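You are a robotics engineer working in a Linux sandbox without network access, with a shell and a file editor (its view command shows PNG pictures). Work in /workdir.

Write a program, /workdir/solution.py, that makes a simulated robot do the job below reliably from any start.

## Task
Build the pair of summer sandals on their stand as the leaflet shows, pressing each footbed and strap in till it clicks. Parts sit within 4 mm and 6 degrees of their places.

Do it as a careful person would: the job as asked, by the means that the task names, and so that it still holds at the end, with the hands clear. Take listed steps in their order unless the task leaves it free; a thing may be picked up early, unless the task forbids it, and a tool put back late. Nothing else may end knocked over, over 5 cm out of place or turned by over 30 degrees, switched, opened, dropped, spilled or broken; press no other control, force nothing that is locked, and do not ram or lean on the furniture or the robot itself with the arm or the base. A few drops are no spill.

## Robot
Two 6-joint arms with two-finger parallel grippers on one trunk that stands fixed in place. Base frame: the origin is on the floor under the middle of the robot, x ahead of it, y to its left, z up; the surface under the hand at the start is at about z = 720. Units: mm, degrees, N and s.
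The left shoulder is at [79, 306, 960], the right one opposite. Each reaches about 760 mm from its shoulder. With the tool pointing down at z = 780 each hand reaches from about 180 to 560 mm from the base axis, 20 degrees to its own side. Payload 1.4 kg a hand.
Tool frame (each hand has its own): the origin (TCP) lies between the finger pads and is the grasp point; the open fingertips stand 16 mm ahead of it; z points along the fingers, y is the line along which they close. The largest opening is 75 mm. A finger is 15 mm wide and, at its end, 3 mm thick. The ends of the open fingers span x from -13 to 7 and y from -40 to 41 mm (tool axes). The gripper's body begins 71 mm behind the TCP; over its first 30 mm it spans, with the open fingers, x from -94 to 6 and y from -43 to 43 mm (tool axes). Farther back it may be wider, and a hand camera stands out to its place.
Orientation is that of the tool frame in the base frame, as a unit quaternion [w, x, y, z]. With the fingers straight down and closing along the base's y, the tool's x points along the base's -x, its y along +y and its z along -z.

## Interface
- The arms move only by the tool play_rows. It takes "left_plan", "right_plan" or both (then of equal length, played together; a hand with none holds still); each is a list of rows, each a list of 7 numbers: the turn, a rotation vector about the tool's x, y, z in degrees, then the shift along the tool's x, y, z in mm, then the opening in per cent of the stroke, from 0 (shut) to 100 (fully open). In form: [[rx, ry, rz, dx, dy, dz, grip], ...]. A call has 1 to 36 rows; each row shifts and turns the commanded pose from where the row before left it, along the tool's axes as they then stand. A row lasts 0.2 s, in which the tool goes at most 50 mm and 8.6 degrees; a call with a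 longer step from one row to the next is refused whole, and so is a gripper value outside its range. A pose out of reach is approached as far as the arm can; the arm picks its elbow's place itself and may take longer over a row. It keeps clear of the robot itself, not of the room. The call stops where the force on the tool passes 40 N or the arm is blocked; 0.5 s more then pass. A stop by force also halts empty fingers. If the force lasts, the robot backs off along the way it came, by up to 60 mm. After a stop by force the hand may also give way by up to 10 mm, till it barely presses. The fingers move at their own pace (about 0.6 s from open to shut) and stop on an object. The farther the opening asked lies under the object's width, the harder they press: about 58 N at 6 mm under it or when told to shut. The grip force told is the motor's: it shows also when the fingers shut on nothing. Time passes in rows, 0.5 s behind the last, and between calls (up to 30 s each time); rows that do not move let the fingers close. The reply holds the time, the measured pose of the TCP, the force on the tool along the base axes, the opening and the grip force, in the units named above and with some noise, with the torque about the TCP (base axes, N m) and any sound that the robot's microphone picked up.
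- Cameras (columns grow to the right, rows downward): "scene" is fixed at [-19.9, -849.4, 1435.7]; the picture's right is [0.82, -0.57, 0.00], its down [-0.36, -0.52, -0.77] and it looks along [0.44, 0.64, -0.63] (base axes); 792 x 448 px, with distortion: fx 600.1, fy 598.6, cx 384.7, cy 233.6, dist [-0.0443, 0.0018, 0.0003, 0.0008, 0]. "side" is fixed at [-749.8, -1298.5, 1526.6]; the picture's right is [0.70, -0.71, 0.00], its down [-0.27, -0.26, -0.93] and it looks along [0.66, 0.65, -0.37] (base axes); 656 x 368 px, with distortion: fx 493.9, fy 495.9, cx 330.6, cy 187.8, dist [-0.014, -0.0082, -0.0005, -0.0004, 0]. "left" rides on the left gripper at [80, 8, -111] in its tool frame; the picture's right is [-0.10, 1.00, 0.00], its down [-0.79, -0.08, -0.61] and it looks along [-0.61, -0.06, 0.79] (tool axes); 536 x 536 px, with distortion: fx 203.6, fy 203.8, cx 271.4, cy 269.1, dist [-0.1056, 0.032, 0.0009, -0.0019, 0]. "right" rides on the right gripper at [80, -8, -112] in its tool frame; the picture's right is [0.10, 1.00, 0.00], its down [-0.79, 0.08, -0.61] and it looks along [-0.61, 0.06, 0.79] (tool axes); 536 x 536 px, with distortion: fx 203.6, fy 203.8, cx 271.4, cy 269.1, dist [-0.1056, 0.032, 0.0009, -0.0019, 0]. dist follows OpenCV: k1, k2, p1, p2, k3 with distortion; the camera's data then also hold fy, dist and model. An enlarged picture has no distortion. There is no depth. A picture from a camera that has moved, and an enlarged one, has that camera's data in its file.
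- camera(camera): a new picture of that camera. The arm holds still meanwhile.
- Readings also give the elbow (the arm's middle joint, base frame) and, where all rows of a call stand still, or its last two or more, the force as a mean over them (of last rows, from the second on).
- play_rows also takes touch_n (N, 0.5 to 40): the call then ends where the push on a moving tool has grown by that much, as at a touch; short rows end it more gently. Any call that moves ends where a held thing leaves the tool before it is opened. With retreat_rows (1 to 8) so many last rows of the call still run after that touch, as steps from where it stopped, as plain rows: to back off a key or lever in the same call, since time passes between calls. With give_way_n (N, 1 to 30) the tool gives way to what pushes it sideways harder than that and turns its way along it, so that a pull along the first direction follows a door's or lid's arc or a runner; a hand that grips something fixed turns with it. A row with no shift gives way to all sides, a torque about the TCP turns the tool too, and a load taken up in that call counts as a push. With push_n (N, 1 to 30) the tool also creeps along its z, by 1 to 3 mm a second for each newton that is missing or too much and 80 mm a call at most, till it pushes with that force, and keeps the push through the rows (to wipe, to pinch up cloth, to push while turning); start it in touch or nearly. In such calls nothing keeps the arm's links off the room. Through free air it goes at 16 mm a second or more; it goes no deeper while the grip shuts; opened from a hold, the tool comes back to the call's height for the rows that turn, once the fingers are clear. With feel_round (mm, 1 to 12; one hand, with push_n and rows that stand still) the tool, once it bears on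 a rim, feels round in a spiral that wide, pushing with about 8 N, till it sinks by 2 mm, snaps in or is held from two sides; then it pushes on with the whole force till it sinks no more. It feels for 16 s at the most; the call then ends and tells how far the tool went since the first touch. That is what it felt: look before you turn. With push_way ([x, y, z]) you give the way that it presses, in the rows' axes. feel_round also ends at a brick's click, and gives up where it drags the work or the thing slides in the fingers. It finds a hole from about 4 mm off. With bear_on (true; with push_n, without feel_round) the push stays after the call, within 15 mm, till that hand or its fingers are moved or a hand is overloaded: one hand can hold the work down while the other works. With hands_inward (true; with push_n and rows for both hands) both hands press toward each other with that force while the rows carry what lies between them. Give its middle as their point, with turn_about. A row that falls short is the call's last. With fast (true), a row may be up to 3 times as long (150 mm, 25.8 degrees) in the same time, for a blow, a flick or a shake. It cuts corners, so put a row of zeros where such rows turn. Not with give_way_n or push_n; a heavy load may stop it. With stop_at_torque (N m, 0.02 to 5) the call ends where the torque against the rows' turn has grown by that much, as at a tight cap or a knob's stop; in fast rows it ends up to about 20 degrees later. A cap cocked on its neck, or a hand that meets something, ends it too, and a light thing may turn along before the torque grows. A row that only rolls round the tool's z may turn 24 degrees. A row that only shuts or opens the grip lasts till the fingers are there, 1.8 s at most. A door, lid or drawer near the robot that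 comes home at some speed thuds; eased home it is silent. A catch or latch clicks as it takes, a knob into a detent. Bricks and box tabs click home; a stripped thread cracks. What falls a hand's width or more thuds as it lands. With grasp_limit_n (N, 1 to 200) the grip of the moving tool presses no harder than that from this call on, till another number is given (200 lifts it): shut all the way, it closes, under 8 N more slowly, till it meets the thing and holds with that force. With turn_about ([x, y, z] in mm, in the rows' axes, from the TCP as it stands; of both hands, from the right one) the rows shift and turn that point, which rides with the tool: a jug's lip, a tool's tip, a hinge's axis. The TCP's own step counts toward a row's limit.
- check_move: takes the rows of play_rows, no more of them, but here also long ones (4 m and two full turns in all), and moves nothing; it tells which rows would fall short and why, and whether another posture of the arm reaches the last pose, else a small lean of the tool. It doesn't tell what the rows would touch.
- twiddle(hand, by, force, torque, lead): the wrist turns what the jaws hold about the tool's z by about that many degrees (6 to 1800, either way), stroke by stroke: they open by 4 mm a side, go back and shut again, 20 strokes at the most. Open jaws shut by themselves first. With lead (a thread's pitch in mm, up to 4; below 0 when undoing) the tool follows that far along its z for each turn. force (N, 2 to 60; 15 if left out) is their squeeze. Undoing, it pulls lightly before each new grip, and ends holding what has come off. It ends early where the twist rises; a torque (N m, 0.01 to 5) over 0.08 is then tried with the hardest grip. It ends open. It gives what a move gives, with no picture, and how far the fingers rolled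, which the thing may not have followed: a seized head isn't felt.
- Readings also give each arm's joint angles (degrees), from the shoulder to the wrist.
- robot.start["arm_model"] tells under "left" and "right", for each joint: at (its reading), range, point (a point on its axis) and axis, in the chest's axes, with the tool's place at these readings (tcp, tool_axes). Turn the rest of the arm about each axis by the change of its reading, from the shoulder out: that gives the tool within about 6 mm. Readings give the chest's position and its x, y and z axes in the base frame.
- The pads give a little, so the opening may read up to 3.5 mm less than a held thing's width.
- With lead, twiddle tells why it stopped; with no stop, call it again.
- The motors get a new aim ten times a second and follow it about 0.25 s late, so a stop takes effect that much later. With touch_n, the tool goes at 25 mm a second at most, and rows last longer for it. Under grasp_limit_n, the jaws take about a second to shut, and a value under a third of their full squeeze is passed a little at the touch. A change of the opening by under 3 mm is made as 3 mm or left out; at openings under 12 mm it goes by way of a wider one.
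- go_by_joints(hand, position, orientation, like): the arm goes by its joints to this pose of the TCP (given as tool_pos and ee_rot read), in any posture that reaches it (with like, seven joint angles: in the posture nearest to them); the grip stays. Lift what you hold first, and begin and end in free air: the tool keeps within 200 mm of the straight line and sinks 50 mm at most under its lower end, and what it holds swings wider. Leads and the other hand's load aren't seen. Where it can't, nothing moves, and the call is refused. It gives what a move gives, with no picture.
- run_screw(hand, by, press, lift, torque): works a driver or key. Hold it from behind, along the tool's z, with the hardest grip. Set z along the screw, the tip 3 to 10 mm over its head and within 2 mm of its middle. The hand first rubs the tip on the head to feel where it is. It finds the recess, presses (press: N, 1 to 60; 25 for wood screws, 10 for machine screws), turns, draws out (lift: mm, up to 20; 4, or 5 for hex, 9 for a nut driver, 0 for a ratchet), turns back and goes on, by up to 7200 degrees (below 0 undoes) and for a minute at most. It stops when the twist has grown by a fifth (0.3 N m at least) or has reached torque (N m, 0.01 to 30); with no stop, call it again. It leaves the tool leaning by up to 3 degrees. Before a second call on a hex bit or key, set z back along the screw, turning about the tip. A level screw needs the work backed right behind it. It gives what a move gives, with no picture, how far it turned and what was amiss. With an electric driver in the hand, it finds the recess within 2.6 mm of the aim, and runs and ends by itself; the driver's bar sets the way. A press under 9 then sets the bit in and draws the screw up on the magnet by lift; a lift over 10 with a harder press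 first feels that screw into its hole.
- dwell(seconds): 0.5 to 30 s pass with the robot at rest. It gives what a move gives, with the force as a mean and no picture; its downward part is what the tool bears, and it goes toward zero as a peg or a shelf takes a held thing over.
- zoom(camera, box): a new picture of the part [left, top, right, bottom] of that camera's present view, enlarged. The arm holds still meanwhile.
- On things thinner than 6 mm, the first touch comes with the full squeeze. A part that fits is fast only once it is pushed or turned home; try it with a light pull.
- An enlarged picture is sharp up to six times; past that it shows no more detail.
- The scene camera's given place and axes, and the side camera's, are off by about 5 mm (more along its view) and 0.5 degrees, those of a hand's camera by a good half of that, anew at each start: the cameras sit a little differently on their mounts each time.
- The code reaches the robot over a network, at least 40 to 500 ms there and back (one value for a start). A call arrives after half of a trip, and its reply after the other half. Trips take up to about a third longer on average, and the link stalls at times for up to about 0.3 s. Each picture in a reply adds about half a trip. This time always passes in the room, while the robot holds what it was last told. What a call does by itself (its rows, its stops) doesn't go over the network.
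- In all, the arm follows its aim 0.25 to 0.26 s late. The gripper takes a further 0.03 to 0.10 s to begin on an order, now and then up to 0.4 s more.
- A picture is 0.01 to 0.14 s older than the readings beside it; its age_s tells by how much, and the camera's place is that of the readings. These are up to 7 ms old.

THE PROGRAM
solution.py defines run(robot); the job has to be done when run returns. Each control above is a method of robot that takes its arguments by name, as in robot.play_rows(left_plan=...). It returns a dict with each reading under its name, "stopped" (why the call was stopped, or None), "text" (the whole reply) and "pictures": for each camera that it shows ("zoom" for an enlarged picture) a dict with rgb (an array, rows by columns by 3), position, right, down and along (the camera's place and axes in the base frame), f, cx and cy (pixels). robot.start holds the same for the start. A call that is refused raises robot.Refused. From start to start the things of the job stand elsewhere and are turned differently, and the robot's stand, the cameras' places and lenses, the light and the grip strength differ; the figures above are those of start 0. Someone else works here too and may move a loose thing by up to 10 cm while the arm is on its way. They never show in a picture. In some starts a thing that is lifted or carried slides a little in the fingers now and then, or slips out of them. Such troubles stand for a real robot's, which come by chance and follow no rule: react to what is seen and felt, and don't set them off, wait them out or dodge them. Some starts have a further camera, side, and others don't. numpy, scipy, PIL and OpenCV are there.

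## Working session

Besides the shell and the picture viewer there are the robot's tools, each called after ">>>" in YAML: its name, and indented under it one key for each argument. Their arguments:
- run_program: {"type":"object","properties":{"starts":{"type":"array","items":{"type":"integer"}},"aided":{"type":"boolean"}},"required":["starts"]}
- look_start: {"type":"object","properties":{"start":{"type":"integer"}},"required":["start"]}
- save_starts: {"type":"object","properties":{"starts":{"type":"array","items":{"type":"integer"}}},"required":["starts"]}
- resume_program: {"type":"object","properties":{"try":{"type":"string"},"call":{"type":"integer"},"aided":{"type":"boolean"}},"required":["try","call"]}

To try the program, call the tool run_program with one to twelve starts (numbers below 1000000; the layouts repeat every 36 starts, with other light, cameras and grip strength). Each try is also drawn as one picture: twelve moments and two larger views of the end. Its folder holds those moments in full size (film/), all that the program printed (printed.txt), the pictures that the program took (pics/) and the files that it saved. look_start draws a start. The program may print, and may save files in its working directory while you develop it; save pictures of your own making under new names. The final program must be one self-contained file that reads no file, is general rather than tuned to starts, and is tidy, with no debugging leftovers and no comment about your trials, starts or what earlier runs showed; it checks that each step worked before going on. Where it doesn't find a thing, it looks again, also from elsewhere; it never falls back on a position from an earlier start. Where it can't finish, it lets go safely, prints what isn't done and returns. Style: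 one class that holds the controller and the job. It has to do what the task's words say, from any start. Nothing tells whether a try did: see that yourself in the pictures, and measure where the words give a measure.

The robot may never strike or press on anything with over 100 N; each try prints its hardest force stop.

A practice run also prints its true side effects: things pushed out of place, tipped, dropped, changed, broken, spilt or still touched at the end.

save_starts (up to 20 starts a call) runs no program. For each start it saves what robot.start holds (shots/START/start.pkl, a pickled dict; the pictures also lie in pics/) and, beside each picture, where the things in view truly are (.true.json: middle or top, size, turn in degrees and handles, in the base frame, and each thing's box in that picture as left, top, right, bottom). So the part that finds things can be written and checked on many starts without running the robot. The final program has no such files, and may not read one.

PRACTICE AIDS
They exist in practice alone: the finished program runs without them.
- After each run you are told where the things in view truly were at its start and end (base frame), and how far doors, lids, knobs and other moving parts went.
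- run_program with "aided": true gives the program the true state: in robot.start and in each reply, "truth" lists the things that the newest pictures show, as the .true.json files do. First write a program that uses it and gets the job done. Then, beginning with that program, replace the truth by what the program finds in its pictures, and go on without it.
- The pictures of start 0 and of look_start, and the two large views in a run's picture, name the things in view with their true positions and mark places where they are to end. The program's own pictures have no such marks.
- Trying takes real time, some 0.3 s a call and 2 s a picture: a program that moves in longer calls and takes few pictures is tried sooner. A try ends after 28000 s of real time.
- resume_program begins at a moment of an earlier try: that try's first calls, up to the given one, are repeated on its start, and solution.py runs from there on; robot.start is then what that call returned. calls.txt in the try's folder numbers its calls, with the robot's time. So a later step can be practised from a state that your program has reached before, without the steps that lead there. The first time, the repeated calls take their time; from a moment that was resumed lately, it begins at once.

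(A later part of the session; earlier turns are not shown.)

```bash
cd /workdir; cat src/f_plan.py
```

```text
    # ------------------------------------------------------------------------- planning

    def ways_in(self, part, seat):
        """Poses in which a part may be let go in its seat, each with the rise to come down from."""
        T = self.where(seat.parent) @ seat.T
        if part.kind == "platform":
            return [Record(T=T, rise=14, height=0, cost=0, seat=seat)]
        if part.kind == "footbed":
            return [Record(T=T @ at(z=3.5), rise=6, height=2, cost=0, seat=seat)]
        return [Record(T=T @ at(z=height - TANG) @ turned(x=tilt) @ turned(z=yaw) @ at(z=TANG),
                       rise=SOCKET_TOP - SOCKET_FLOOR + 4 - height, height=height, cost=height / 4 + abs(tilt) / 3, seat=seat)
                for height, lean in ((2, 0), (6, 0), (9, 0), (9, 4), (10, 8)) for tilt in {lean, -lean} for yaw in (0, 180)]

    def rest_places(self, part, scene, tilt=0):
        """Poses in which a part would lie flat and free on the felt, the table or the stand, or topple from a tilt."""
        attitude = part.attitudes[0]
        if part.strap:
            top = at(z=100) @ self.where(part) if not self.holder_of(part) else self.tool(part.holder) @ at(z=-100)
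            attitude = resting(part.shape, turned(x=90 + tilt) @ turned(z=180 * ((inv(self.where(part)) @ top)[1, 3] < 0)))
        heights, tops = np.full(MAP_SIZE, 2000, np.float32), scene.corners[..., 2].max(1)
        for k in np.argsort(tops):
            outline = cv2.convexHull((MAP_CORNER - scene.corners[k, :, :2])[:, ::-1].astype(np.int32))
            cv2.fillConvexPoly(heights, outline, tops[k] if scene.materials[k] in (FELT, TABLE, WOOD, PRINT) else 2000)
        heights[~self.surveyed] = 2000
        rng = np.random.default_rng(0)
        x, y, yaws = rng.uniform((-600, -150, 0), (600, 150, 360), (80000, 3)).T
        poses = self.where(self.board) @ at(x, y) @ turned(z=yaws) @ attitude
        outline = part.shape.points[rng.permutation(len(part.shape.points))[:80]]
        bearing = outline * (1 if part.kind == "strap" else 0.75)
        floors = lookup(heights, (MAP_CORNER - poses[:, :2, 3])[:, ::-1])
        highest, lowest = cv2.dilate(heights, disc(17)), cv2.erode(heights, disc(5))
        free = np.nonzero((floors < 1000) & (np.abs(poses[:, 1, 3]) < 600))[0]
        for rim, foot in zip(outline, bearing):
            u, v = ((MAP_CORNER - poses[free, :2] @ np.r_[point, 1])[:, ::-1] for point in (rim, foot))
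            free = free[(lookup(highest, u) < floors[free] + 2) & (lookup(lowest, v) > floors[free] - 2)]
        for point in np.concatenate([outline * (0.6, 1, 1), outline * (0.2, 1, 1)]):
            free = free[lookup(highest, (MAP_CORNER - poses[free, :2] @ np.r_[point, 1])[:, ::-1]) < floors[free] + 2]
        cells = np.round(np.c_[x / 30, y / 30, yaws / 10][free])
        free = np.sort(free[np.unique(cells, axis=0, return_index=True)[1]])[:400]
        lifts = floors - self.where(self.board)[2, 3]
        return [Record(T=at(z=lifts[k]) @ poses[k], rise=10, cost=2 * (abs(lifts[k]) > 3), seat=None) for k in free]

    def reach_costs(self, arm, part, places, holds, least=3):
        """For each place of a part and each hold, how awkward it is for the arm there and a little above."""
        tools = places[:, None] @ np.array([held.T for held in holds])
        body = np.array([(x, y, -71, 1) for x in (-94, 6) for y in (-43, 43)])
        floors = apply(places, part.shape.centres)[..., 2].min(1) - 25
        usable = ((tools[:, :, 2] @ body.T).min(2) > floors[:, None]) & (joints(arm.hand, tools)[1] > -3)
        room = np.zeros(usable.shape)
        openings = np.broadcast_to([held.opening for held in holds], usable.shape)[usable]
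        room[usable] = np.minimum(*(self.solve(arm, at(z=rise) @ tools[usable], openings)[1] for rise in (0, 35)))
        return np.where(room > least, 25 / np.maximum(room, 1), np.inf)

    def is_free(self, arm, tools, opening, scene, margin):
        return (self.solve(arm, tools, opening)[1].min() > 2 + margin
                and all(self.room_for(arm, T, opening, scene, enough=3) > margin for T in tools))

    def can_open(self, arm, tool):
        return self.is_free(arm, tool[None], STROKE, self.scene(), 2.5)

    def can_take(self, arm, part, T, held, scene, margin=1.2):
        """Whether the open hand gets to a part at T with this hold."""
        tools = T @ at(*np.outer(held.away, (0, 12, 25, HOVER))) @ held.T
        return (self.is_free(arm, tools, held.opening, scene, margin)
                and self.is_free(arm, tools[:3], held.opening, placed(part.shape, T), margin - 0.2))

    def can_leave(self, arm, T, held, scene, margin=1.0, wider=0):
        """Whether the hand can bring a part down to T, open, draw back and rise."""
        away = way_out(T, held)
        shifts = np.array([(0, 0, 35), (0, 0, 15), (0, 0, 0), 15 * away, CLEAR * away, CLEAR * away + (0, 0, 30)])
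        return self.is_free(arm, at(*shifts.T) @ T @ held.T, held.opening + wider, scene, margin)

    def holder_of(self, part):
        return next((arm for arm in self.arms if arm.load is part), None)

    def hold_in(self, arm):
        """The arm's hold on its load as it has turned out."""
        return Record(**{**vars(arm.held), "T": inv(self.where(arm.load)) @ self.tool(arm)})

    def plan(self, part, seat):
        """The first move of the cheapest way to bring a part into a seat."""
        scene, goals = self.scene([part], keep_out=True), self.ways_in(part, seat)
        move = self.cheapest_way(part, [], goals, scene)
        if move is None or move.cost > 2 * MOVE_COST + 6:
            move = self.cheapest_way(part, self.rest_places(part, scene), goals, scene)
        return move

    def plan_rest(self, part):
        """A move that brings a part to any free place."""
        scene = self.scene([part], keep_out=True)
        moves = (self.cheapest_way(part, [], self.rest_places(part, scene, tilt), scene)
                 for tilt in ((0, 30, -30, 50, -50) if part.strap else (0,)))
        return next(filter(None, moves), None)

    def cheapest_way(self, part, rests, goals, scene):
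        """Searches ways of up to three moves by reach alone, and strikes out what collides till a way holds."""
        places = [Record(T=self.where(part), cost=np.inf)] + rests + goals
        poses, is_goal = np.array([place.T for place in places]), np.arange(len(places)) > len(rests)
        grips = [(arm, held) for arm in self.arms for held in part.holds]
        reach = [self.reach_costs(arm, part, poses, part.holds) for arm in self.arms]
        holder = self.holder_of(part)
        if holder:
            grips.append((holder, self.hold_in(holder)))
            reach.append(self.reach_costs(holder, part, poses, [grips[-1][1]], 1))
        takes = np.hstack(reach) + [held.cost for _, held in grips]
        puts = np.hstack(reach) + [[place.cost] for place in places]
        if holder:
            takes[0], takes[:, -1], takes[0, -1] = np.inf, np.inf, 0

        @lru_cache(None)
        def works(taking, place, grip):
            arm, held = grips[grip]
            if holder and grip == len(grips) - 1:
                return taking or self.can_leave(arm, poses[place], held, scene, -1)
            return self.can_take(arm, part, poses[place], held, scene) if taking else self.can_leave(arm, poses[place], held, scene)

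        while True:
            to_go, layers = np.where(is_goal, 0, np.inf), []
            for _ in range(3 if rests else 1):
                after = puts + to_go[:, None]
                total = takes + after.min(0) + MOVE_COST
                to_go = np.where(is_goal, 0, total.min(1))
                layers.append((total.argmin(1), after.argmin(0)))
            if np.isinf(to_go[0]):
                return None
            place, checks = 0, []
            for grip_at, place_for in reversed(layers):
                if not is_goal[place]:
                    checks += [(True, place, grip_at[place]), (False, place_for[grip_at[place]], grip_at[place])]
                    place = place_for[grip_at[place]]
            failed = [check for check in checks if not works(*check)]
            for taking, place, grip in failed:
                (takes if taking else puts)[place, grip] = np.inf
            if not failed:
                arm, held = grips[checks[0][2]]
                return Record(cost=to_go[0], arm=arm, held=held, goal=places[checks[1][1]])

    def choose(self, seats):
        """Shares the loose parts out among the open seats of a step, and gives the pair to begin with."""
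        parts = [part for part in self.things if part.seat is None and any(part.name == seat.name for seat in seats)]
        if len(seats) == 1:
            return parts[0], seats[0]
        costs, blocked = np.full((len(parts), len(seats)), np.inf), 1000
        for (i, part), (j, seat) in product(enumerate(parts), enumerate(seats)):
            if part.name == seat.name:
                move = self.plan(part, seat) if self.known(part) and self.known(seat.parent) else None
                costs[i, j] = move.cost if move else blocked
        pairs = min((list(enumerate(order)) for order in permutations(range(len(seats)))),
                    key=lambda pairs: sum(costs[pair] for pair in pairs))
        # The awkward part goes first, while there is most room, unless it can't be had yet.
        i, j = max(pairs, key=lambda pair: (costs[pair] < blocked, costs[pair]))
        return parts[i], seats[j]
```

```bash
cd /workdir; cat src/a_geometry.py src/b_shapes.py
```

```text
"""Builds a pair of summer sandals on their stand with two arms and their hand cameras."""
from functools import lru_cache
from itertools import chain, islice, permutations, product, tee
from types import SimpleNamespace as Record

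import cv2
import numpy as np
from scipy.spatial.transform import Rotation

# ----------------------------------------------------------------------------- poses (mm, degrees)


def pose(turn=(0, 0, 0), shift=(0, 0, 0)):
    """The 4 x 4 pose of a rotation vector and a shift; both may be stacks."""
    turn, shift = np.broadcast_arrays(np.asarray(turn, float), np.asarray(shift, float))
    T = np.zeros(turn.shape[:-1] + (4, 4))
    matrices = Rotation.from_rotvec(np.radians(turn).reshape(-1, 3)).as_matrix()
    T[..., :3, :3] = matrices.reshape(turn.shape + (3,))
    T[..., :3, 3] = shift
    T[..., 3, 3] = 1
    return T


def at(x=0, y=0, z=0):
    return pose(shift=np.stack(np.broadcast_arrays(x, y, z), -1))


def turned(x=0, y=0, z=0):
    return pose(np.stack(np.broadcast_arrays(x, y, z), -1))


def step(v):
    """The pose of six numbers, the turn first."""
    v = np.asarray(v, float)
    return pose(v[..., :3], v[..., 3:])


def numbers(T):
    """The reverse of step."""
    turn = Rotation.from_matrix(T[..., :3, :3].reshape(-1, 3, 3)).as_rotvec(degrees=True)
    return np.concatenate([turn.reshape(T.shape[:-2] + (3,)), T[..., :3, 3]], -1)


inv = np.linalg.inv
norm = np.linalg.norm


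def apply(T, points):
    return np.asarray(points, float) @ np.swapaxes(T[..., :3, :3], -1, -2) + (
        T[..., None, :3, 3] if T.ndim > 2 else T[:3, 3])


def unit(v):
    return v / (norm(v, axis=-1, keepdims=True) + 1e-12)


def between(A, B, parts):
    """Poses on the straight way from A to B, at these fractions of it."""
    return A @ step(np.multiply.outer(parts, numbers(inv(A) @ B)))


def apart(A, B):
    """The angle and the distance between two poses."""
    v = numbers(inv(A) @ B)
    return norm(v[..., :3], axis=-1), norm(v[..., 3:], axis=-1)


# ----------------------------------------------------------------------------- the arms

SIDE = {"left": 1, "right": -1}
JOINT_LOW = np.array([-148, -88, 2, -88, 2, -118.0])
JOINT_HIGH = np.array([173, 118, 175, 88, 178, 118.0])
UPPER_ARM, FOREARM = 264, np.hypot(245, 60)
FLANGE = pose((0, 180, 0), (-44, 0, -166.3))


def links(hand, q):
    """The frames of the six links and of the tool at the joint angles q (the shoulder's first)."""
    s, q = SIDE[hand], np.moveaxis(np.asarray(q, float), -1, 0)
    frames = [at(60, 300 * s, 960) @ turned(z=-s * q[0])]
    for link in (at(20) @ turned(y=q[1]), at(z=264) @ turned(y=q[2] - 90), at(245, 0, 60) @ turned(y=q[3] - 90),
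                 at(z=-74) @ turned(x=s * (q[4] - 90)), turned(z=s * q[5]), FLANGE):
        frames.append(frames[-1] @ link)
    return frames


def joints(hand, T):
    """The joint angles for tool poses, and the room left to the nearest limit (below 0: out of reach)."""
    s, x, z = SIDE[hand], T[..., :3, 0], T[..., :3, 2]
    wrist = T[..., :3, 3] - 44 * x - 166.3 * z - (60, 300 * s, 960)
    yaw = np.arctan2(wrist[..., 1], wrist[..., 0])
    c, n = np.cos(yaw), np.sin(yaw)
    z_out, z_side = z[..., 0] * c + z[..., 1] * n, z[..., 1] * c - z[..., 0] * n
    x_out, x_side = x[..., 0] * c + x[..., 1] * n, x[..., 1] * c - x[..., 0] * n
    pitch, swing = np.arctan2(-z_out, -z[..., 2]), np.arcsin(np.clip(z_side, -1, 1))
    out = np.hypot(wrist[..., 0], wrist[..., 1]) - 20 + 74 * np.sin(pitch)
    up = wrist[..., 2] + 74 * np.cos(pitch)
    span = np.hypot(out, up)
    bend = np.arccos(np.clip((span ** 2 - UPPER_ARM ** 2 - FOREARM ** 2) / (2 * UPPER_ARM * FOREARM), -1, 1))
    shoulder = np.arctan2(out, up) - np.arctan2(FOREARM * np.sin(bend), UPPER_ARM + FOREARM * np.cos(bend))
    elbow = bend + np.arctan2(60, 245)
    roll = np.arctan2(-x_side * np.cos(swing) - (x_out * np.sin(pitch) + x[..., 2] * np.cos(pitch)) * np.sin(swing),
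                      x[..., 2] * np.sin(pitch) - x_out * np.cos(pitch))
    q = np.degrees(np.stack([-s * yaw, shoulder, elbow, (pitch - shoulder - elbow) % (2 * np.pi) - np.pi,
                             np.pi / 2 + s * swing, s * roll], -1))
    return q, np.minimum(np.minimum(q - JOINT_LOW, JOINT_HIGH - q).min(-1), (UPPER_ARM + FOREARM - span) / 1.5)


# ----------------------------------------------------------------------------- shapes, made of six-sided cells

FELT, TABLE, WOOD, PRINT, CORK, SOLE, TAN, BRASS, SHINE, RED, WHITE, BLUE, GREY, OTHER = range(14)
FACES = np.array([[0, 1, 2, 3], [4, 5, 6, 7], [0, 1, 5, 4], [1, 2, 6, 5], [2, 3, 7, 6], [3, 0, 4, 7]])


def along_edges(starts, ends, spacing):
    """Evenly spaced points on line segments, and the segments' directions there."""
    starts, ends = starts.reshape(-1, 3), ends.reshape(-1, 3)
    counts = np.round(norm(ends - starts, axis=1) / spacing + 0.2).astype(int)
    index = np.repeat(np.arange(len(counts)), counts)
    parts = (np.arange(len(index)) - np.repeat(np.cumsum(counts) - counts, counts) + 0.5) / counts[index]
    return starts[index] + (ends - starts)[index] * parts[:, None], unit(ends - starts)[index]


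def loft(sections, material, spacing=None, ribs=False):
    """A solid through a row of quadrilaterals; with a spacing, its edges are looked for in pictures."""
    sections = np.asarray(sections, float)
    corners = np.concatenate([sections[:-1], sections[1:]], 1)
    faces, centres = corners[:, FACES], corners.mean(1)
    normals = unit(np.cross(faces[:, :, 2] - faces[:, :, 0], faces[:, :, 3] - faces[:, :, 1]))
    normals *= np.sign(((faces.mean(2) - centres[:, None]) * normals).sum(-1))[..., None]
    rings = sections if ribs else sections[[0, -1]]
    points, tangents = along_edges(np.concatenate([sections[:-1], rings]),
                                   np.concatenate([sections[1:], np.roll(rings, 1, 1)]), spacing or 1e9)
    return Record(corners=corners, centres=centres, radii=norm(corners - centres[:, None], axis=2).max(1),
                  normals=normals, offsets=(normals * faces.mean(2)).sum(-1), points=points, tangents=tangents,
                  materials=np.full(len(corners), material))


def join(shapes):
    shapes = list(shapes)
    return Record(**{key: np.concatenate([vars(s)[key] for s in shapes]) for key in vars(shapes[0])})


def placed(shape, T):
    normals = shape.normals @ T[:3, :3].T
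    return Record(**{**vars(shape), "corners": apply(T, shape.corners), "centres": apply(T, shape.centres),
                     "normals": normals, "offsets": shape.offsets + normals @ T[:3, 3],
                     "points": apply(T, shape.points), "tangents": shape.tangents @ T[:3, :3].T})


def block(x, y, levels, material, spacing=None):
    """An upright block about (x, y); each level gives a height and the half sizes there."""
    signs = ((-1, -1), (1, -1), (1, 1), (-1, 1))
    return loft([[(x + i * a, y + j * b, z) for i, j in signs] for z, a, b in levels], material, spacing)


def resting(shape, turn):
    """The pose in which a shape that is turned like this just touches z = 0."""
    return at(z=-apply(turn, shape.corners)[..., 2].min()) @ turn


def cast(shape, rays):
    """Depth, material and normal where rays from the origin first meet a shape."""
    i, j = np.nonzero((shape.centres ** 2).sum(1) - (rays @ shape.centres.T) ** 2 < shape.radii ** 2)
    rate = np.einsum("pkj,pj->pk", shape.normals[j], rays[i]) + 1e-12
    depths = shape.offsets[j] / rate
    entries = np.where(rate < 0, depths, -np.inf)
    entry = entries.max(1)
    hits = np.nonzero((entry < np.where(rate > 0, depths, np.inf).min(1)) & (entry > 0))[0]
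    hits = hits[np.argsort(-entry[hits])]
    depth, material, normal = np.full(len(rays), 1e4), np.full(len(rays), OTHER), np.zeros((len(rays), 3))
    depth[i[hits]], material[i[hits]] = entry[hits], shape.materials[j[hits]]
    normal[i[hits]] = shape.normals[j[hits], entries[hits].argmax(1)]
    return depth, material, normal


def clearance(shape, points, radii=0.0, enough=20.0):
    """How far a set of balls stays off a shape."""
    radii = np.broadcast_to(radii, points.shape[:-1]).ravel()
    points = points.reshape(-1, 3)
    room = (radii.max() + enough)
    near = np.nonzero((shape.corners.min(1) < points.max(0) + room).all(1)
                      & (shape.corners.max(1) > points.min(0) - room).all(1))[0]
    centres = shape.centres[near]
    squares = (points ** 2).sum(1)[:, None] - 2 * points @ centres.T + (centres ** 2).sum(1)
    i, j = np.nonzero(squares < (shape.radii[near] + radii[:, None] + enough) ** 2)
    gaps = (np.einsum("pkj,pj->pk", shape.normals[near[j]], points[i]) - shape.offsets[near[j]]).max(1)
    gaps = np.maximum(gaps, np.sqrt(np.abs(squares[i, j])) - shape.radii[near[j]])
    return (gaps - radii[i]).min(initial=enough)


# The sole of the right sandal from heel to toe: y, x of its inner side, x of its outer side.
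SOLE_OUTLINE = np.array([
    (-117.4, -7.9, 10.8), (-111.3, -18.3, 20.1), (-105.5, -23.1, 24.8), (-95, -27.5, 29.3), (-83, -29.6, 31.0),
    (-60, -26.0, 30.2), (-40, -23.1, 29.7), (-24, -21.9, 29.7), (-12, -23.6, 30.6), (5, -29.2, 33.5),
    (20, -35.2, 36.9), (33, -40.7, 40.4), (42, -43.0, 41.0), (60, -45.1, 38.9), (78, -47.7, 35.9),
    (89.6, -45.5, 29.2), (99.5, -42.1, 21.7), (109.7, -35.3, 9.6), (115.5, -27.1, -0.8), (117.3, -21.9, -5.6)])
PINS = ((30.7, -83.5), (101, -83.5), (36.5, -107), (96, -107), (16.5, 97.5), (96, 98.7))
TABLE_Z, FELT_Z = 720, 729
STAND_TOP, SANDAL_OFFSET = 14, 65
PLATFORM_TOP, RECESS_FLOOR, SOCKET_TOP, SOCKET_FLOOR = 24, 20, 20.2, 6
FOOTBED_TOP, FOOTBED_INSET = 12, 4
TANG, STRAP_WIDTH, STRAP_WALL = 17.0, 19.9, 2.6
# For each strap: the x and y of its middle in the right sandal, half its span, and its arch's height.
STRAPS = {
    "red": Record(x=-6.55, y=81.15, half=46.75, rise=33.5, material=RED),
    "white": Record(x=-0.75, y=38.95, half=48.75, rise=50.3, material=WHITE),
    "blue": Record(x=2.9, y=-7.3, half=38.15, rise=71.0, material=BLUE)}
# A finger from its tip to its root: z, x of its front and back edges, y of its inner and outer faces.
FINGER = np.array([(16, 6, -3.7, 0, 2.5), (14.8, 6, -7, 0, 3.1), (-11, 6.5, -29, 0.7, 7.3),
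                   (-26, 6.7, -42, 1.6, 13.2), (-38, 6, -54, 1.5, 17), (-48, 6, -72, 1.7, 20),
                   (-55, 6, -90, 2, 22), (-71, 6, -94, 2, 24)])


def sole_ring(mirror, inset, z):
    """The sole's outline, drawn in by inset: up its outer side and down its inner side."""
    y, inner, outer = SOLE_OUTLINE.T
    ring = np.concatenate([np.c_[outer, y], np.c_[inner, y][::-1]])
    normals = unit(np.roll(ring, -1, 0) - ring) @ [[0, -1], [1, 0]]
    mitres = normals + np.roll(normals, 1, 0)
    ring = ring - inset * mitres / (mitres * normals).sum(1, keepdims=True)
    return np.c_[ring * (mirror, 1), np.full(len(ring), z)]


def sole_slab(mirror, lower, upper, material, spacing=None):
    """A layer in the sole's shape; lower and upper give the inset and the height of its faces."""
    low, high, n = sole_ring(mirror, *lower), sole_ring(mirror, *upper), len(SOLE_OUTLINE)
    return loft(np.stack([low[:n], high[:n], high[::-1][:n], low[::-1][:n]], 1), material, spacing)


def top_edges(shape):
    """The shape with only the edges on its top to be looked for."""
    on_top = shape.points[:, 2] > shape.corners[..., 2].max() - 0.01
    return Record(**{**vars(shape), "points": shape.points[on_top], "tangents": shape.tangents[on_top]})


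def stand_shape():
    shapes = [block(0, 0, [(0, 131, 131), (STAND_TOP - 1.2, 131, 131)], WOOD, 9),
              block(0, 0, [(STAND_TOP - 1.2, 131, 131), (STAND_TOP, 129.8, 129.8)], WOOD)]
    for mirror in (1, -1):
        mark = top_edges(sole_slab(mirror, (0, STAND_TOP - 0.5), (0, STAND_TOP + 0.02), PRINT, 9))
        shapes.append(placed(mark, at(mirror * SANDAL_OFFSET)))
        shapes += [block(mirror * x, y, [(STAND_TOP, 3.7, 3.7), (STAND_TOP + 9, 2.2, 2.2)], BRASS) for x, y in PINS]
    return join(shapes)


def socket_shape():
    """A brass socket; what is looked for is the shiny ring round its mouth, but for the rounded corners."""
    shapes = [block(0, 0, [(2, 5, 10.9), (SOCKET_TOP - 0.4, 5, 10.9)], BRASS)]
    for a, b, top, material in ((5, 10.9, SOCKET_TOP, SHINE), (3.7, 9.65, SOCKET_TOP + 0.02, BRASS)):
        shapes.append(top_edges(block(0, 0, [(SOCKET_TOP - 0.4, a, b), (top, a, b)], material, 5)))
    return join(shapes)


def platform_shape(mirror):
    rim = np.stack([sole_ring(mirror, *corner) for corner in
                    ((-0.2, RECESS_FLOOR), (-0.2, PLATFORM_TOP), (1.4, PLATFORM_TOP), (3.3, RECESS_FLOOR))], 1)
    shapes = [sole_slab(mirror, (-0.2, 0), (-0.2, 4.7), SOLE, 7),
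              sole_slab(mirror, (-0.2, 4.7), (-0.2, RECESS_FLOOR), CORK),
              top_edges(loft(np.concatenate([rim, rim[:1]]), CORK, 7))]
    return join(shapes + [placed(socket_shape(), at(mirror * strap.x + end * strap.half, strap.y))
                          for strap in STRAPS.values() for end in (1, -1)])


def footbed_shape(mirror):
    return join([sole_slab(mirror, (FOOTBED_INSET + 1.3, 0), (FOOTBED_INSET, 1.3), TAN, 5),
                 sole_slab(mirror, (FOOTBED_INSET, 1.3), (FOOTBED_INSET, 10.2), TAN),
                 sole_slab(mirror, (FOOTBED_INSET, 10.2), (FOOTBED_INSET + 1.8, FOOTBED_TOP), TAN, 5)])


def arch(strap, count):
    """Points and outward normals of the middle of a strap's wall; x runs along its span, z up from the tangs."""
    angles = np.linspace(0, np.pi, 2001)
    line = np.c_[strap.half * np.sign(np.cos(angles)) * np.abs(np.cos(angles)) ** 0.8,
                 0 * angles, strap.rise * np.abs(np.sin(angles)) ** 0.8]
    lengths = np.r_[0, np.cumsum(norm(np.diff(line, axis=0), axis=1))]
    index = np.minimum(np.searchsorted(lengths, np.linspace(0, lengths[-1], count)), len(line) - 1)
    return line[index], np.cross((0, 1, 0), unit(np.gradient(line, axis=0)))[index]


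def strap_shape(strap):
    line, normals = arch(strap, 25)
    sections = [line + normals * i * STRAP_WALL / 2 + (0, j * STRAP_WIDTH / 2, 0)
                for i, j in ((1, 1), (1, -1), (-1, -1), (-1, 1))]
    levels = [(-TANG, 0.7, 6.8), (1.2 - TANG, 1.35, 7.4), (0, 1.35, 7.4)]
    return join([loft(np.stack(sections, 1), strap.material, 4, ribs=True)]
                + [block(end * strap.half, 0, levels, BRASS, 2.5) for end in (1, -1)])


def gripper_shape(opening, spacing=None):
    shapes = [block(-44, 0, [(-101, 50, 43), (-71, 50, 43)], GREY)]
    for side in (1, -1):
        sections = np.array([[(x, side * (opening / 2 + y), z) for x, y in
                              ((front, inner), (front, outer), (back, outer), (back, inner))]
                             for z, front, back, inner, outer in FINGER])
        shapes += [loft(sections[:4], GREY, spacing), loft(sections[3:], GREY)]
    return join(shapes)


def board_shape():
    """The felt board with its strap holders; the origin lies on the felt."""
    shapes = [block(0, 0, [(-9, 440, 165), (-0.1, 440, 165)], WOOD, 25), block(0, 0, [(-1, 435, 160), (0, 435, 160)], FELT, 25)]
    for side in (1, -1):
        for end in (1, -1):
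            shapes += [block(side * x + end * STRAPS[name].half, -135, [(0, 7, 11), (8, 7, 11)], WOOD)
                       for name, x in (("blue", 255), ("white", 380))]
            shapes.append(block(side * 418, 45 + end * STRAPS["red"].half, [(0, 11, 7), (8, 11, 7)], WOOD))
    return join(shapes)


def heap_shape(places):
    """A dome over these places of the table, for a heap of cloth."""
    centre, angles = places.mean(0), np.linspace(0, 2 * np.pi, 25)
    ways = np.c_[np.cos(angles), np.sin(angles)]
    directions = unit(places - centre)
    radii = [norm(places - centre, axis=1)[directions @ way > 0.996].max(initial=20) for way in ways]
    profile = ((0.05, 0), (1, 0), (0.8, 70), (0.05, 125))
    return loft([[(*(centre + part * radius * way), TABLE_Z + z) for part, z in profile]
                 for radius, way in zip(radii, ways)], OTHER)


def limb_balls(hand, q, camera):
    """Balls that cover the arm from the elbow to the gripper's motor, with the camera and its stick."""
    frames = links(hand, q)
    stick = np.linspace((-15, 0, -150), camera, 9)
    groups = ((frames[2], np.linspace((0, 0, 0), (245, 0, 60), 7), 45), (frames[3], [(0, 0, -37), (45, 0, -74)], 40),
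              (frames[6], np.linspace((-44, 0, -112), (-44, 0, -166), 4), 33), (frames[6], stick[:-1], 10),
              (frames[6], stick[-1:], 20))
    return (np.concatenate([apply(T, centres) for T, centres, _ in groups], -2),
            np.concatenate([[radius] * len(centres) for _, centres, radius in groups]))


@lru_cache
def gripper_balls(opening):
    """Points over the skin of the gripper, dense at the fingertips, and the room to keep round each."""
    body, *fingers = gripper_shape(opening).corners
    grid = np.array([(x, y, z) for x in np.linspace(-94, 6, 8) for y in np.linspace(-43, 43, 7) for z in (-71, -101)])
    fingers = np.array(fingers)
    points = np.concatenate([along_edges(fingers[:, :4], fingers[:, 4:], 3.5)[0], fingers[:, :4].reshape(-1, 3), grid,
                             along_edges(fingers[:, :4], np.roll(fingers[:, :4], 1, 1), 9)[0]])
    return points, np.clip(-points[:, 2] / 50, 0, 1.5)


# ----------------------------------------------------------------------------- ways to hold the parts


def hold(T, width, gap, away, cost, skew=np.eye(4)):
    """A tool pose in a part's frame, the width held, the play to open by, and the way that the hand comes from.

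    With a skew the hand comes at the part askew, and the part turns square to the fingers as they shut.
    """
    return Record(T=skew @ T, square=T, width=width, opening=width + gap, away=np.array(away, float), cost=cost)


def way_out(T, held):
    """The way, level or straight up, in which the hand leaves a part that it has put down at T."""
    away = T[:3, :3] @ held.away
    return unit(away * ((0, 0, 1) if away[2] > 0.7 else (1, 1, 0)))


def tip_at(attitude, point, direction):
    """The tool pose of this attitude whose fingertips reach just as far as point, along direction."""
    tips = apply(attitude, [(6, 0, 15.5), (-4.6, 0, 15.5)])
    middle = tips.mean(0)
    return at(*(point - middle - np.asarray(direction) * ((tips - middle) @ direction).max())) @ attitude


def sole_holds(mirror, inset, level, stations):
    """Across a sole's narrow part, with the fingertips level above its underside."""
    holds = []
    for rank, y in enumerate(stations):
        inner, outer = (np.interp([y - 8, y + 8], SOLE_OUTLINE[:, 0], SOLE_OUTLINE[:, k]) for k in (1, 2))
        middle, width = mirror * (inner + outer) / 2, (outer - inner).mean() - 2 * inset
        point = np.array([middle.mean(), y, level])
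        for yaw, lean in product((90, -90), range(-21, 57, 7)):
            attitude = turned(z=yaw - np.degrees((middle[1] - middle[0]) / 16)) @ turned(y=180 - lean)
            T, cost = tip_at(attitude, point, (0, 0, -1)), rank + (lean / 25) ** 2
            holds += [hold(T, width, 18, (0, 0, 1), cost), hold(T, width, 9, (0, 0, 1), cost + 2)]
            if lean > 40:
                holds += [hold(T, width, 21, (0, 0, 1), cost + 10 + abs(skew) / 2, at(*point) @ turned(z=skew) @ at(*-point))
                          for skew in (-16, -9, 9, 16)]
    return holds


def strap_holds(strap):
    """By the two edges of the crown or from either side by the faces of the wall; in need, at a leg or a tang."""
    holds, (line, normals) = [], arch(strap, 13)
    for half_turn in (turned(), turned(z=180)):
        for k, lean in chain(product([6], range(-45, 46, 15)), product((1, 3, 9, 11), (-30, 0, 30))):
            T = half_turn @ at(*line[k]) @ turned(y=np.degrees(np.arctan2(*normals[k, ::2])))
            holds.append(hold(T @ turned(y=180 - lean) @ at(5, 0, -4), STRAP_WIDTH, 14, T[:3, 2], (lean / 30) ** 2 + 20 * (k != 6)))
        for yaw, lean in product((90, -90), (-25, 0, 25, 50)):
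            T = tip_at(turned(z=yaw) @ turned(y=-lean), np.array([strap.half, 0, -3]), (0, 0, 1))
            holds.append(hold(half_turn @ T, STRAP_WALL, 18, (0, 0, -1), 20))
        for k, flip, swing, depth in product((6, 1, 3, 9, 11), (1, -1), range(-35, 56, 10), (6, 2)):
            wall = np.eye(4)
            wall[:3, :3] = np.c_[np.cross(flip * normals[k], (0, 1, 0)), flip * normals[k], (0, 1, 0)]
            point = line[k] + (0, depth, 0) + wall[:3, 0] * 6 * np.tan(np.radians(18 - swing))
            holds.append(hold(half_turn @ tip_at(wall @ turned(y=-swing), point, (0, 1, 0)), STRAP_WALL, 18,
                              -half_turn[:3, 1], 1 + ((swing - 15) / 25) ** 2 + 2 * (depth < 4) + (k != 6)))
    return holds
```

```bash
cd /workdir; cat src/c_vision.py
```

```text
# ----------------------------------------------------------------------------- fitting shapes to pictures

COLOURS = np.array([(64, 92, 99), (152, 125, 95), (170, 138, 96), (104, 82, 64), (180, 152, 115), (150, 148, 140),
                    (195, 165, 118), (125, 98, 42), (255, 235, 150), (150, 38, 48), (180, 180, 177), (48, 62, 125),
                    (46, 46, 46), (120, 115, 110)])
# Brightness and two hues from logarithms of red, green and blue. Shade changes the first, so it counts little.
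TONE_AXES = np.array([[0.13, 0.13, 0.13], [0.7, 0, -0.7], [-0.5, 1.0, -0.5]], np.float32)


def tones(rgb):
    return np.log(np.asarray(rgb, np.float32) + 14) @ TONE_AXES.T


PALETTE = tones(COLOURS)


def picture(data):
    """What is kept of a picture; pure black stands for parts that weren't seen."""
    unseen = cv2.morphologyEx((data["rgb"].max(2) == 0).astype(np.uint8), cv2.MORPH_OPEN, np.ones((9, 9)))
    return Record(tones=tones(data["rgb"]), f=data["f"], centre=np.array([data["cx"], data["cy"]]) - 0.5,
                  seen=np.pad(cv2.dilate(unseen, np.ones((7, 7)))[2:-2, 2:-2] == 0, 2), slopes={})


def lens_matrix(data):
    return np.array([[data["f"], 0, data["cx"] - 0.5], [0, data.get("fy", data["f"]), data["cy"] - 0.5], [0, 0, 1]])


def pixels(pic, points):
    return points[..., :2] / np.maximum(points[..., 2:], 5) * pic.f + pic.centre


def lookup(image, uv):
    u = np.clip(uv[..., 0] + 0.5, 0, image.shape[1] - 1).astype(np.int32)
    v = np.clip(uv[..., 1] + 0.5, 0, image.shape[0] - 1).astype(np.int32)
    return image.reshape((-1,) + image.shape[2:]).take(v * image.shape[1] + u, axis=0)


def crossways(points, tangents):
    """The normals, in the picture, of edges given in the camera's frame."""
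    along = unit(tangents[..., :2] - points[..., :2] / np.maximum(points[..., 2:], 5) * tangents[..., 2:])
    return np.stack([along[..., 1], -along[..., 0]], -1)


def visible_edges(pic, shape, Z, around):
    """The edges that a shape at Z shows among the things around it, with the change of tone to expect."""
    own = placed(shape, Z)
    scene = join([own, around])
    sight = np.cross(own.tangents, unit(own.points))
    index = np.nonzero(lookup(pic.seen, pixels(pic, own.points)) & (norm(sight, axis=1) > 0.3))[0]
    points, aside = own.points[index], 0.15 * unit(sight[index])
    (depth_a, stuff_a, normal_a), (depth_b, stuff_b, normal_b) = (cast(scene, unit(points + s * aside)) for s in (1, -1))
    contrast = PALETTE[stuff_a] - PALETTE[stuff_b]
    signed = (norm(contrast, axis=1) > 0.17) & (stuff_a != OTHER) & (stuff_b != OTHER)
    drawn = signed | (stuff_a != stuff_b) | (np.abs(depth_a - depth_b) > 6) | ((normal_a * normal_b).sum(1) < 0.5)
    keep = drawn & (np.abs(np.minimum(depth_a, depth_b) - norm(points, axis=1)) < 1.5)
    contrast = np.where(signed[:, None], unit(contrast), (1, 0, 0))
    return Record(points=shape.points[index[keep]], tangents=shape.tangents[index[keep]], signed=signed[keep],
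                  contrast=contrast[keep].astype(np.float32), weights=np.where(signed[keep], 1, 0.35))


def edge_scores(pic, edges, poses, blur):
    """For each pose, how much of the edges lies on changes of tone that run their way."""
    if blur not in pic.slopes:
        soft = cv2.GaussianBlur(pic.tones, (0, 0), blur)
        pic.slopes[blur] = np.stack([cv2.Sobel(soft, -1, 1, 0), cv2.Sobel(soft, -1, 0, 1)], -1) * (blur * 0.3)
    pick = slice(None, None, len(edges.points) // 200 + 1)
    points = apply(poses, edges.points[pick]).astype(np.float32)
    normals = crossways(points, (edges.tangents[pick] @ np.swapaxes(poses[:, :3, :3], 1, 2)).astype(np.float32))
    uv = pixels(pic, points)
    slope = (lookup(pic.slopes[blur], uv) * edges.contrast[pick, :, None]).sum(2)
    across = slope[..., 0] * normals[..., 0] + slope[..., 1] * normals[..., 1]
    along = np.abs(slope[..., 0] * normals[..., 1] - slope[..., 1] * normals[..., 0])
    across = np.where(edges.signed[pick], across, np.abs(across))
    fits = np.maximum(across - along, 0) / (np.abs(across) + along + np.where(edges.signed[pick], 0.06, 0.03))
    return (fits * lookup(pic.seen, uv)) @ edges.weights[pick] / edges.weights[pick].sum()


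def find_edges(pic, edges, Z, reach):
    """Where each edge point shows in the picture, up to about reach pixels off; its normal; how clear it is."""
    points = apply(Z, edges.points)
    uv, normals = pixels(pic, points), crossways(points, edges.tangents @ Z[:3, :3].T)
    offsets = np.arange(-2 * reach - 2, 2 * reach + 2.1, 0.5)
    soft, profiles = cv2.GaussianBlur(pic.tones, (0, 0), 0.8), 0
    for aside in (-3, -1.5, 0, 1.5, 3):
        grid = (uv + aside * normals[:, ::-1] * (1, -1))[:, None] + offsets[:, None] * normals[:, None]
        profiles += cv2.remap(soft, grid.astype(np.float32), None, cv2.INTER_LINEAR, borderMode=cv2.BORDER_REPLICATE)
    slopes = np.gradient(np.einsum("nkc,nc->nk", profiles / 5, edges.contrast), 0.5, axis=1)
    slopes = np.where(edges.signed[:, None], slopes, np.abs(slopes))
    before, here, after = slopes[:, :-2], slopes[:, 1:-1], slopes[:, 2:]
    peaks = np.where((here >= before) & (here > after), np.maximum(here, 0), 0)
    best = np.arange(len(uv)), (peaks * np.exp(-0.5 * (offsets[1:-1] / reach) ** 2)).argmax(1)
    vertex = 0.25 * (before - after)[best] / np.minimum((before - 2 * here + after)[best], -1e-9)
    clear = np.clip((peaks[best] - 0.006) / np.where(edges.signed, 0.02, 0.012), 0, 1)
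    return uv + (offsets[1:-1][best[1]] + np.clip(vertex, -0.25, 0.25))[:, None] * normals, normals, clear


def search(pic, edges, Z, covariance, rng):
    """The best fitting pose near Z, by sampling ever more finely round the best ones so far."""
    root = np.linalg.cholesky(covariance)
    draws = rng.normal(size=(1200, 6))
    draws[0] = 0
    shifts = pixels(pic, apply(Z @ step(draws[:60] @ root.T), edges.points[::5]))
    spread = np.sqrt(((shifts - shifts[0]) ** 2).sum(-1).mean())
    for blur in (12, 8, 6, 4, 3, 2, 1.5):
        if blur <= max(spread * 0.6, 2):
            scores = edge_scores(pic, edges, Z @ step(draws @ root.T), blur) - 0.003 * (draws ** 2).sum(1)
            best = draws[np.argsort(-scores)[:16]]
            scatter = rng.normal(size=(320, 6)) * min(0.5, 1.3 * blur / spread)
            mixes = (best[rng.integers(16, size=320)] - best[rng.integers(16, size=320)]) * rng.random((320, 1)) ** 2
            draws = np.concatenate([best, np.repeat(best, 20, 0) + scatter * rng.random((320, 1)) + mixes])
    return Z @ step(best[0] @ root.T)


def fit(pic, shape, guess, covariance, around, rng):
    """Fits a shape's pose in the camera's frame. Gives the pose, what the picture tells of it, and a quality."""
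    results = []
    while len(results) < 3 and not any(result.quality > 0.8 for result in results):
        results.append(fit_once(pic, shape, guess, covariance, around, rng))
    return max(results, key=lambda result: result.quality)


def fit_once(pic, shape, guess, covariance, around, rng):
    Z, prior = guess, inv(covariance)
    edges = visible_edges(pic, shape, Z, around)
    if edges.weights.sum() > 12:
        Z = search(pic, edges, Z, covariance, rng)
    for reach in (4, 2.5, 1.5):
        edges = visible_edges(pic, shape, Z, around) if reach > 2 else edges
        if edges.weights.sum() <= 12:
            return Record(Z=guess, quality=0.0, count=0)
        found, normals, clear = find_edges(pic, edges, Z, reach)
        noise = np.hypot(0.5, 0.2 * pic.f / apply(Z, edges.points)[:, 2])
        share = min(1, 40 / edges.weights.sum())
        for _ in range(4):
            misses = ((pixels(pic, apply(Z @ step(1e-3 * np.eye(7, 6, -1)), edges.points)) - found) * normals).sum(-1)
            miss, slopes = misses[0] / noise, (misses[1:] - misses[0]) / 1e-3 / noise
            weights = share * edges.weights * clear / (1 + (miss * 2 / reach) ** 2) ** 2
            information, pull = (slopes * weights) @ slopes.T, -(slopes * weights) @ miss
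            change = np.linalg.solve(information + prior, pull - prior @ numbers(inv(guess) @ Z))
            Z = Z @ step(change)
    quality = (edges.weights * clear * np.exp(-0.5 * (miss / 1.5) ** 2)).sum() / edges.weights.sum()
    return Record(Z=Z, information=information, pull=pull - information @ change, quality=quality,
                  count=edges.weights.sum())


# ----------------------------------------------------------------------------- finding things in views from above

MAP_CORNER, MAP_SIZE = np.array([760, 720]), (630, 1440)
MAP_PLACES = MAP_CORNER - np.moveaxis(np.indices(MAP_SIZE), 0, 2)
WIDE = Record(f=400, centre=np.array([500, 600]), seen=np.pad(np.ones((800, 1000), bool), 1))
NOTHING = block(0, 0, [(-20, 1, 1), (-10, 1, 1)], OTHER)


def bump(near, spread):
    """A bell round a place, over the pixels of a view from above."""
    return np.exp(-0.5 * (((MAP_PLACES - near) / spread) ** 2).sum(2))


def disc(size):
    return cv2.getStructuringElement(cv2.MORPH_ELLIPSE, (size, size))


def covered(view, corners, border):
    """The pixels of a view that cells with these corners cover."""
    mask = np.zeros(MAP_SIZE, np.uint8)
    for outline in np.clip(pixels(view, apply(inv(view.camera), corners)), -5000, 5000):
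        cv2.fillConvexPoly(mask, cv2.convexHull(outline.astype(np.int32)), 1)
    return cv2.dilate(mask, disc(border)) > 0


def likeness(view, material):
    """How well each pixel's colour suits a material."""
    spread = {RED: (0.3, 0.25, 0.25), BLUE: (0.3, 0.2, 0.1), WHITE: (0.25, 0.11, 0.06), FELT: (0.25, 0.13, 0.07)}
    misses = (view.tones - PALETTE[material]) / np.float32(spread.get(material, (0.25, 0.2, 0.08)))
    return np.exp(-0.5 * (misses ** 2).sum(2)) * view.seen


def patches(view, material, gaps, least):
    """Where a view shows a material, with narrow gaps filled and narrow parts left out."""
    mask = cv2.medianBlur((likeness(view, material) > 0.25).astype(np.uint8), 5)
    return cv2.morphologyEx(cv2.morphologyEx(mask, cv2.MORPH_CLOSE, disc(gaps)), cv2.MORPH_OPEN, disc(least)) > 0


def felt_pose(votes):
    """The pose of the board whose felt takes in most of the votes in a view from above."""
    options = []
    for yaw in range(-12, 13):
        turn = cv2.getRotationMatrix2D((MAP_SIZE[1] / 2, MAP_SIZE[0] / 2), -yaw, 1)
        sums = cv2.blur(cv2.warpAffine(votes, turn, MAP_SIZE[::-1]), (870, 320), borderType=cv2.BORDER_CONSTANT)
        _, best, _, place = cv2.minMaxLoc(sums)
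        options.append((best, yaw, MAP_CORNER - (cv2.invertAffineTransform(turn) @ (*place, 1))[::-1]))
    _, yaw, place = max(options)
    return at(*place, FELT_Z) @ turned(z=yaw - 90)


def edge_field(view, blur):
    """The strength and the doubled direction of the edges near each pixel, as complex numbers."""
    if ("field", blur) not in view.slopes:
        soft = cv2.GaussianBlur(view.tones * np.float32([1.6, 1, 1]), (0, 0), 0.8)
        slopes = (cv2.Sobel(soft, -1, 1, 0) + 1j * cv2.Sobel(soft, -1, 0, 1)) / 8 * view.seen[..., None]
        doubled = (slopes ** 2).sum(2)
        parts = cv2.GaussianBlur(np.dstack([doubled.real, doubled.imag, np.abs(doubled)]).astype(np.float32), (0, 0), blur)
        view.slopes["field", blur] = (parts[..., 0] + 1j * parts[..., 1]) / (parts[..., 2] + 0.0006 / blur)
    return view.slopes["field", blur]


def distinct(poses, rating, count, gap):
    """The indices of the best rated poses that differ from each other by more than gap."""
    order = np.argsort(-rating)[:3000]
    marks = np.c_[poses[order, :2, 3], 40 * poses[order, :3, 2], 60 * np.abs(poses[order, :3, 0])]
    chosen, free = [], np.ones(len(order), bool)
    while free.any() and len(chosen) < count:
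        chosen.append(free.argmax())
        free &= (norm(marks - marks[chosen[-1]], axis=1) > gap) | (poses[order, :2, 1] @ poses[order[chosen[-1]], :2, 1] < -0.5)
    return order[chosen]


def proposals(view, thing, attitudes, floors, region, rng, count=3):
    """Likely poses of a thing in a region of a view, found by laying its top edges on those in the picture."""
    colour = likeness(view, thing.material) * region
    colours = {blur: cv2.blur(cv2.dilate(colour, disc(2 * blur + 1)), (2 * blur + 1,) * 2) for blur in (3, 2, 1)}
    odds = np.cumsum(np.abs(edge_field(view, 1)) ** 2 * colours[2] ** 3 + 1e-9, dtype=float)
    skin, found = thing.shape.centres[thing.shape.materials == thing.material], []

    def rate(poses, blur):
        Z = (inv(view.camera) @ poses).astype(np.float32)
        points = apply(Z, rim.points[some]).astype(np.float32)
        normals = crossways(points, (rim.tangents[some] @ np.swapaxes(Z[:, :3, :3], 1, 2)).astype(np.float32))
        agreement = (lookup(edge_field(view, blur), pixels(view, points)) * (normals[..., 0] - 1j * normals[..., 1]) ** 2).real
        return np.maximum(agreement.mean(1), 0) * lookup(colours[blur], pixels(view, apply(Z, skin))).mean(1)

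    for attitude in attitudes if odds[-1] > 20 else ():
        rim = visible_edges(WIDE, thing.shape, at(z=420) @ turned(x=180) @ attitude, NOTHING)
        some, pick = np.linspace(0, len(rim.points) - 1, 48).astype(int), rng.integers(len(rim.points), size=15000)
        v, u = np.unravel_index(np.searchsorted(odds, rng.random(len(pick)) * odds[-1]), MAP_SIZE)
        points, tangents = apply(attitude, rim.points)[pick], (rim.tangents @ attitude[:3, :3].T)[pick]
        yaws = rng.choice((0, 180), len(u)) - np.degrees(
            np.angle(edge_field(view, 2)[v, u]) / 2 + np.arctan2(tangents[:, 1], tangents[:, 0]))
        depths = view.camera[2, 3] - points[:, 2] - rng.choice(floors, len(u))
        rays = np.c_[(np.c_[u, v] - view.centre) / view.f, np.ones(len(u))] * depths[:, None]
        poses = at(*apply(view.camera, rays).T) @ turned(z=yaws) @ at(*-points.T) @ attitude
        for blur, size, kept in ((3, 1, 120), (3, 0.7, 60), (2, 0.5, 40), (2, 0.3, 25), (1, 0.2, 15), (1, 0, count)):
            rating = rate(poses, blur)
            best = distinct(poses, rating, kept, 14 + 20 * (1 - size))
            poses, rating = poses[best], rating[best]
            if size:
                jolts = rng.normal(size=(len(poses), 30, 6)) * size * thing.wobble
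                jolts[:, 0] = 0
                centres = at(*poses[:, :3, 3].T)[:, None]
                poses = (centres @ step(jolts) @ inv(centres) @ poses[:, None]).reshape(-1, 4, 4)
        found += zip(rating, poses)
    found.sort(key=lambda entry: -entry[0])
    return [T for score, T in found[:8] if score > max(0.12, 0.6 * found[0][0])]


# The least quality of a fit where a thing is expected, and where it is searched for.
GOOD_FIT = {"fingers": 0.4, "board": 0.3, "stand": 0.45, "platform": 0.35, "footbed": 0.4, "strap": 0.4}
SURE_FIT = {"stand": 0.6, "platform": 0.45, "footbed": 0.72, "strap": 0.4}
```

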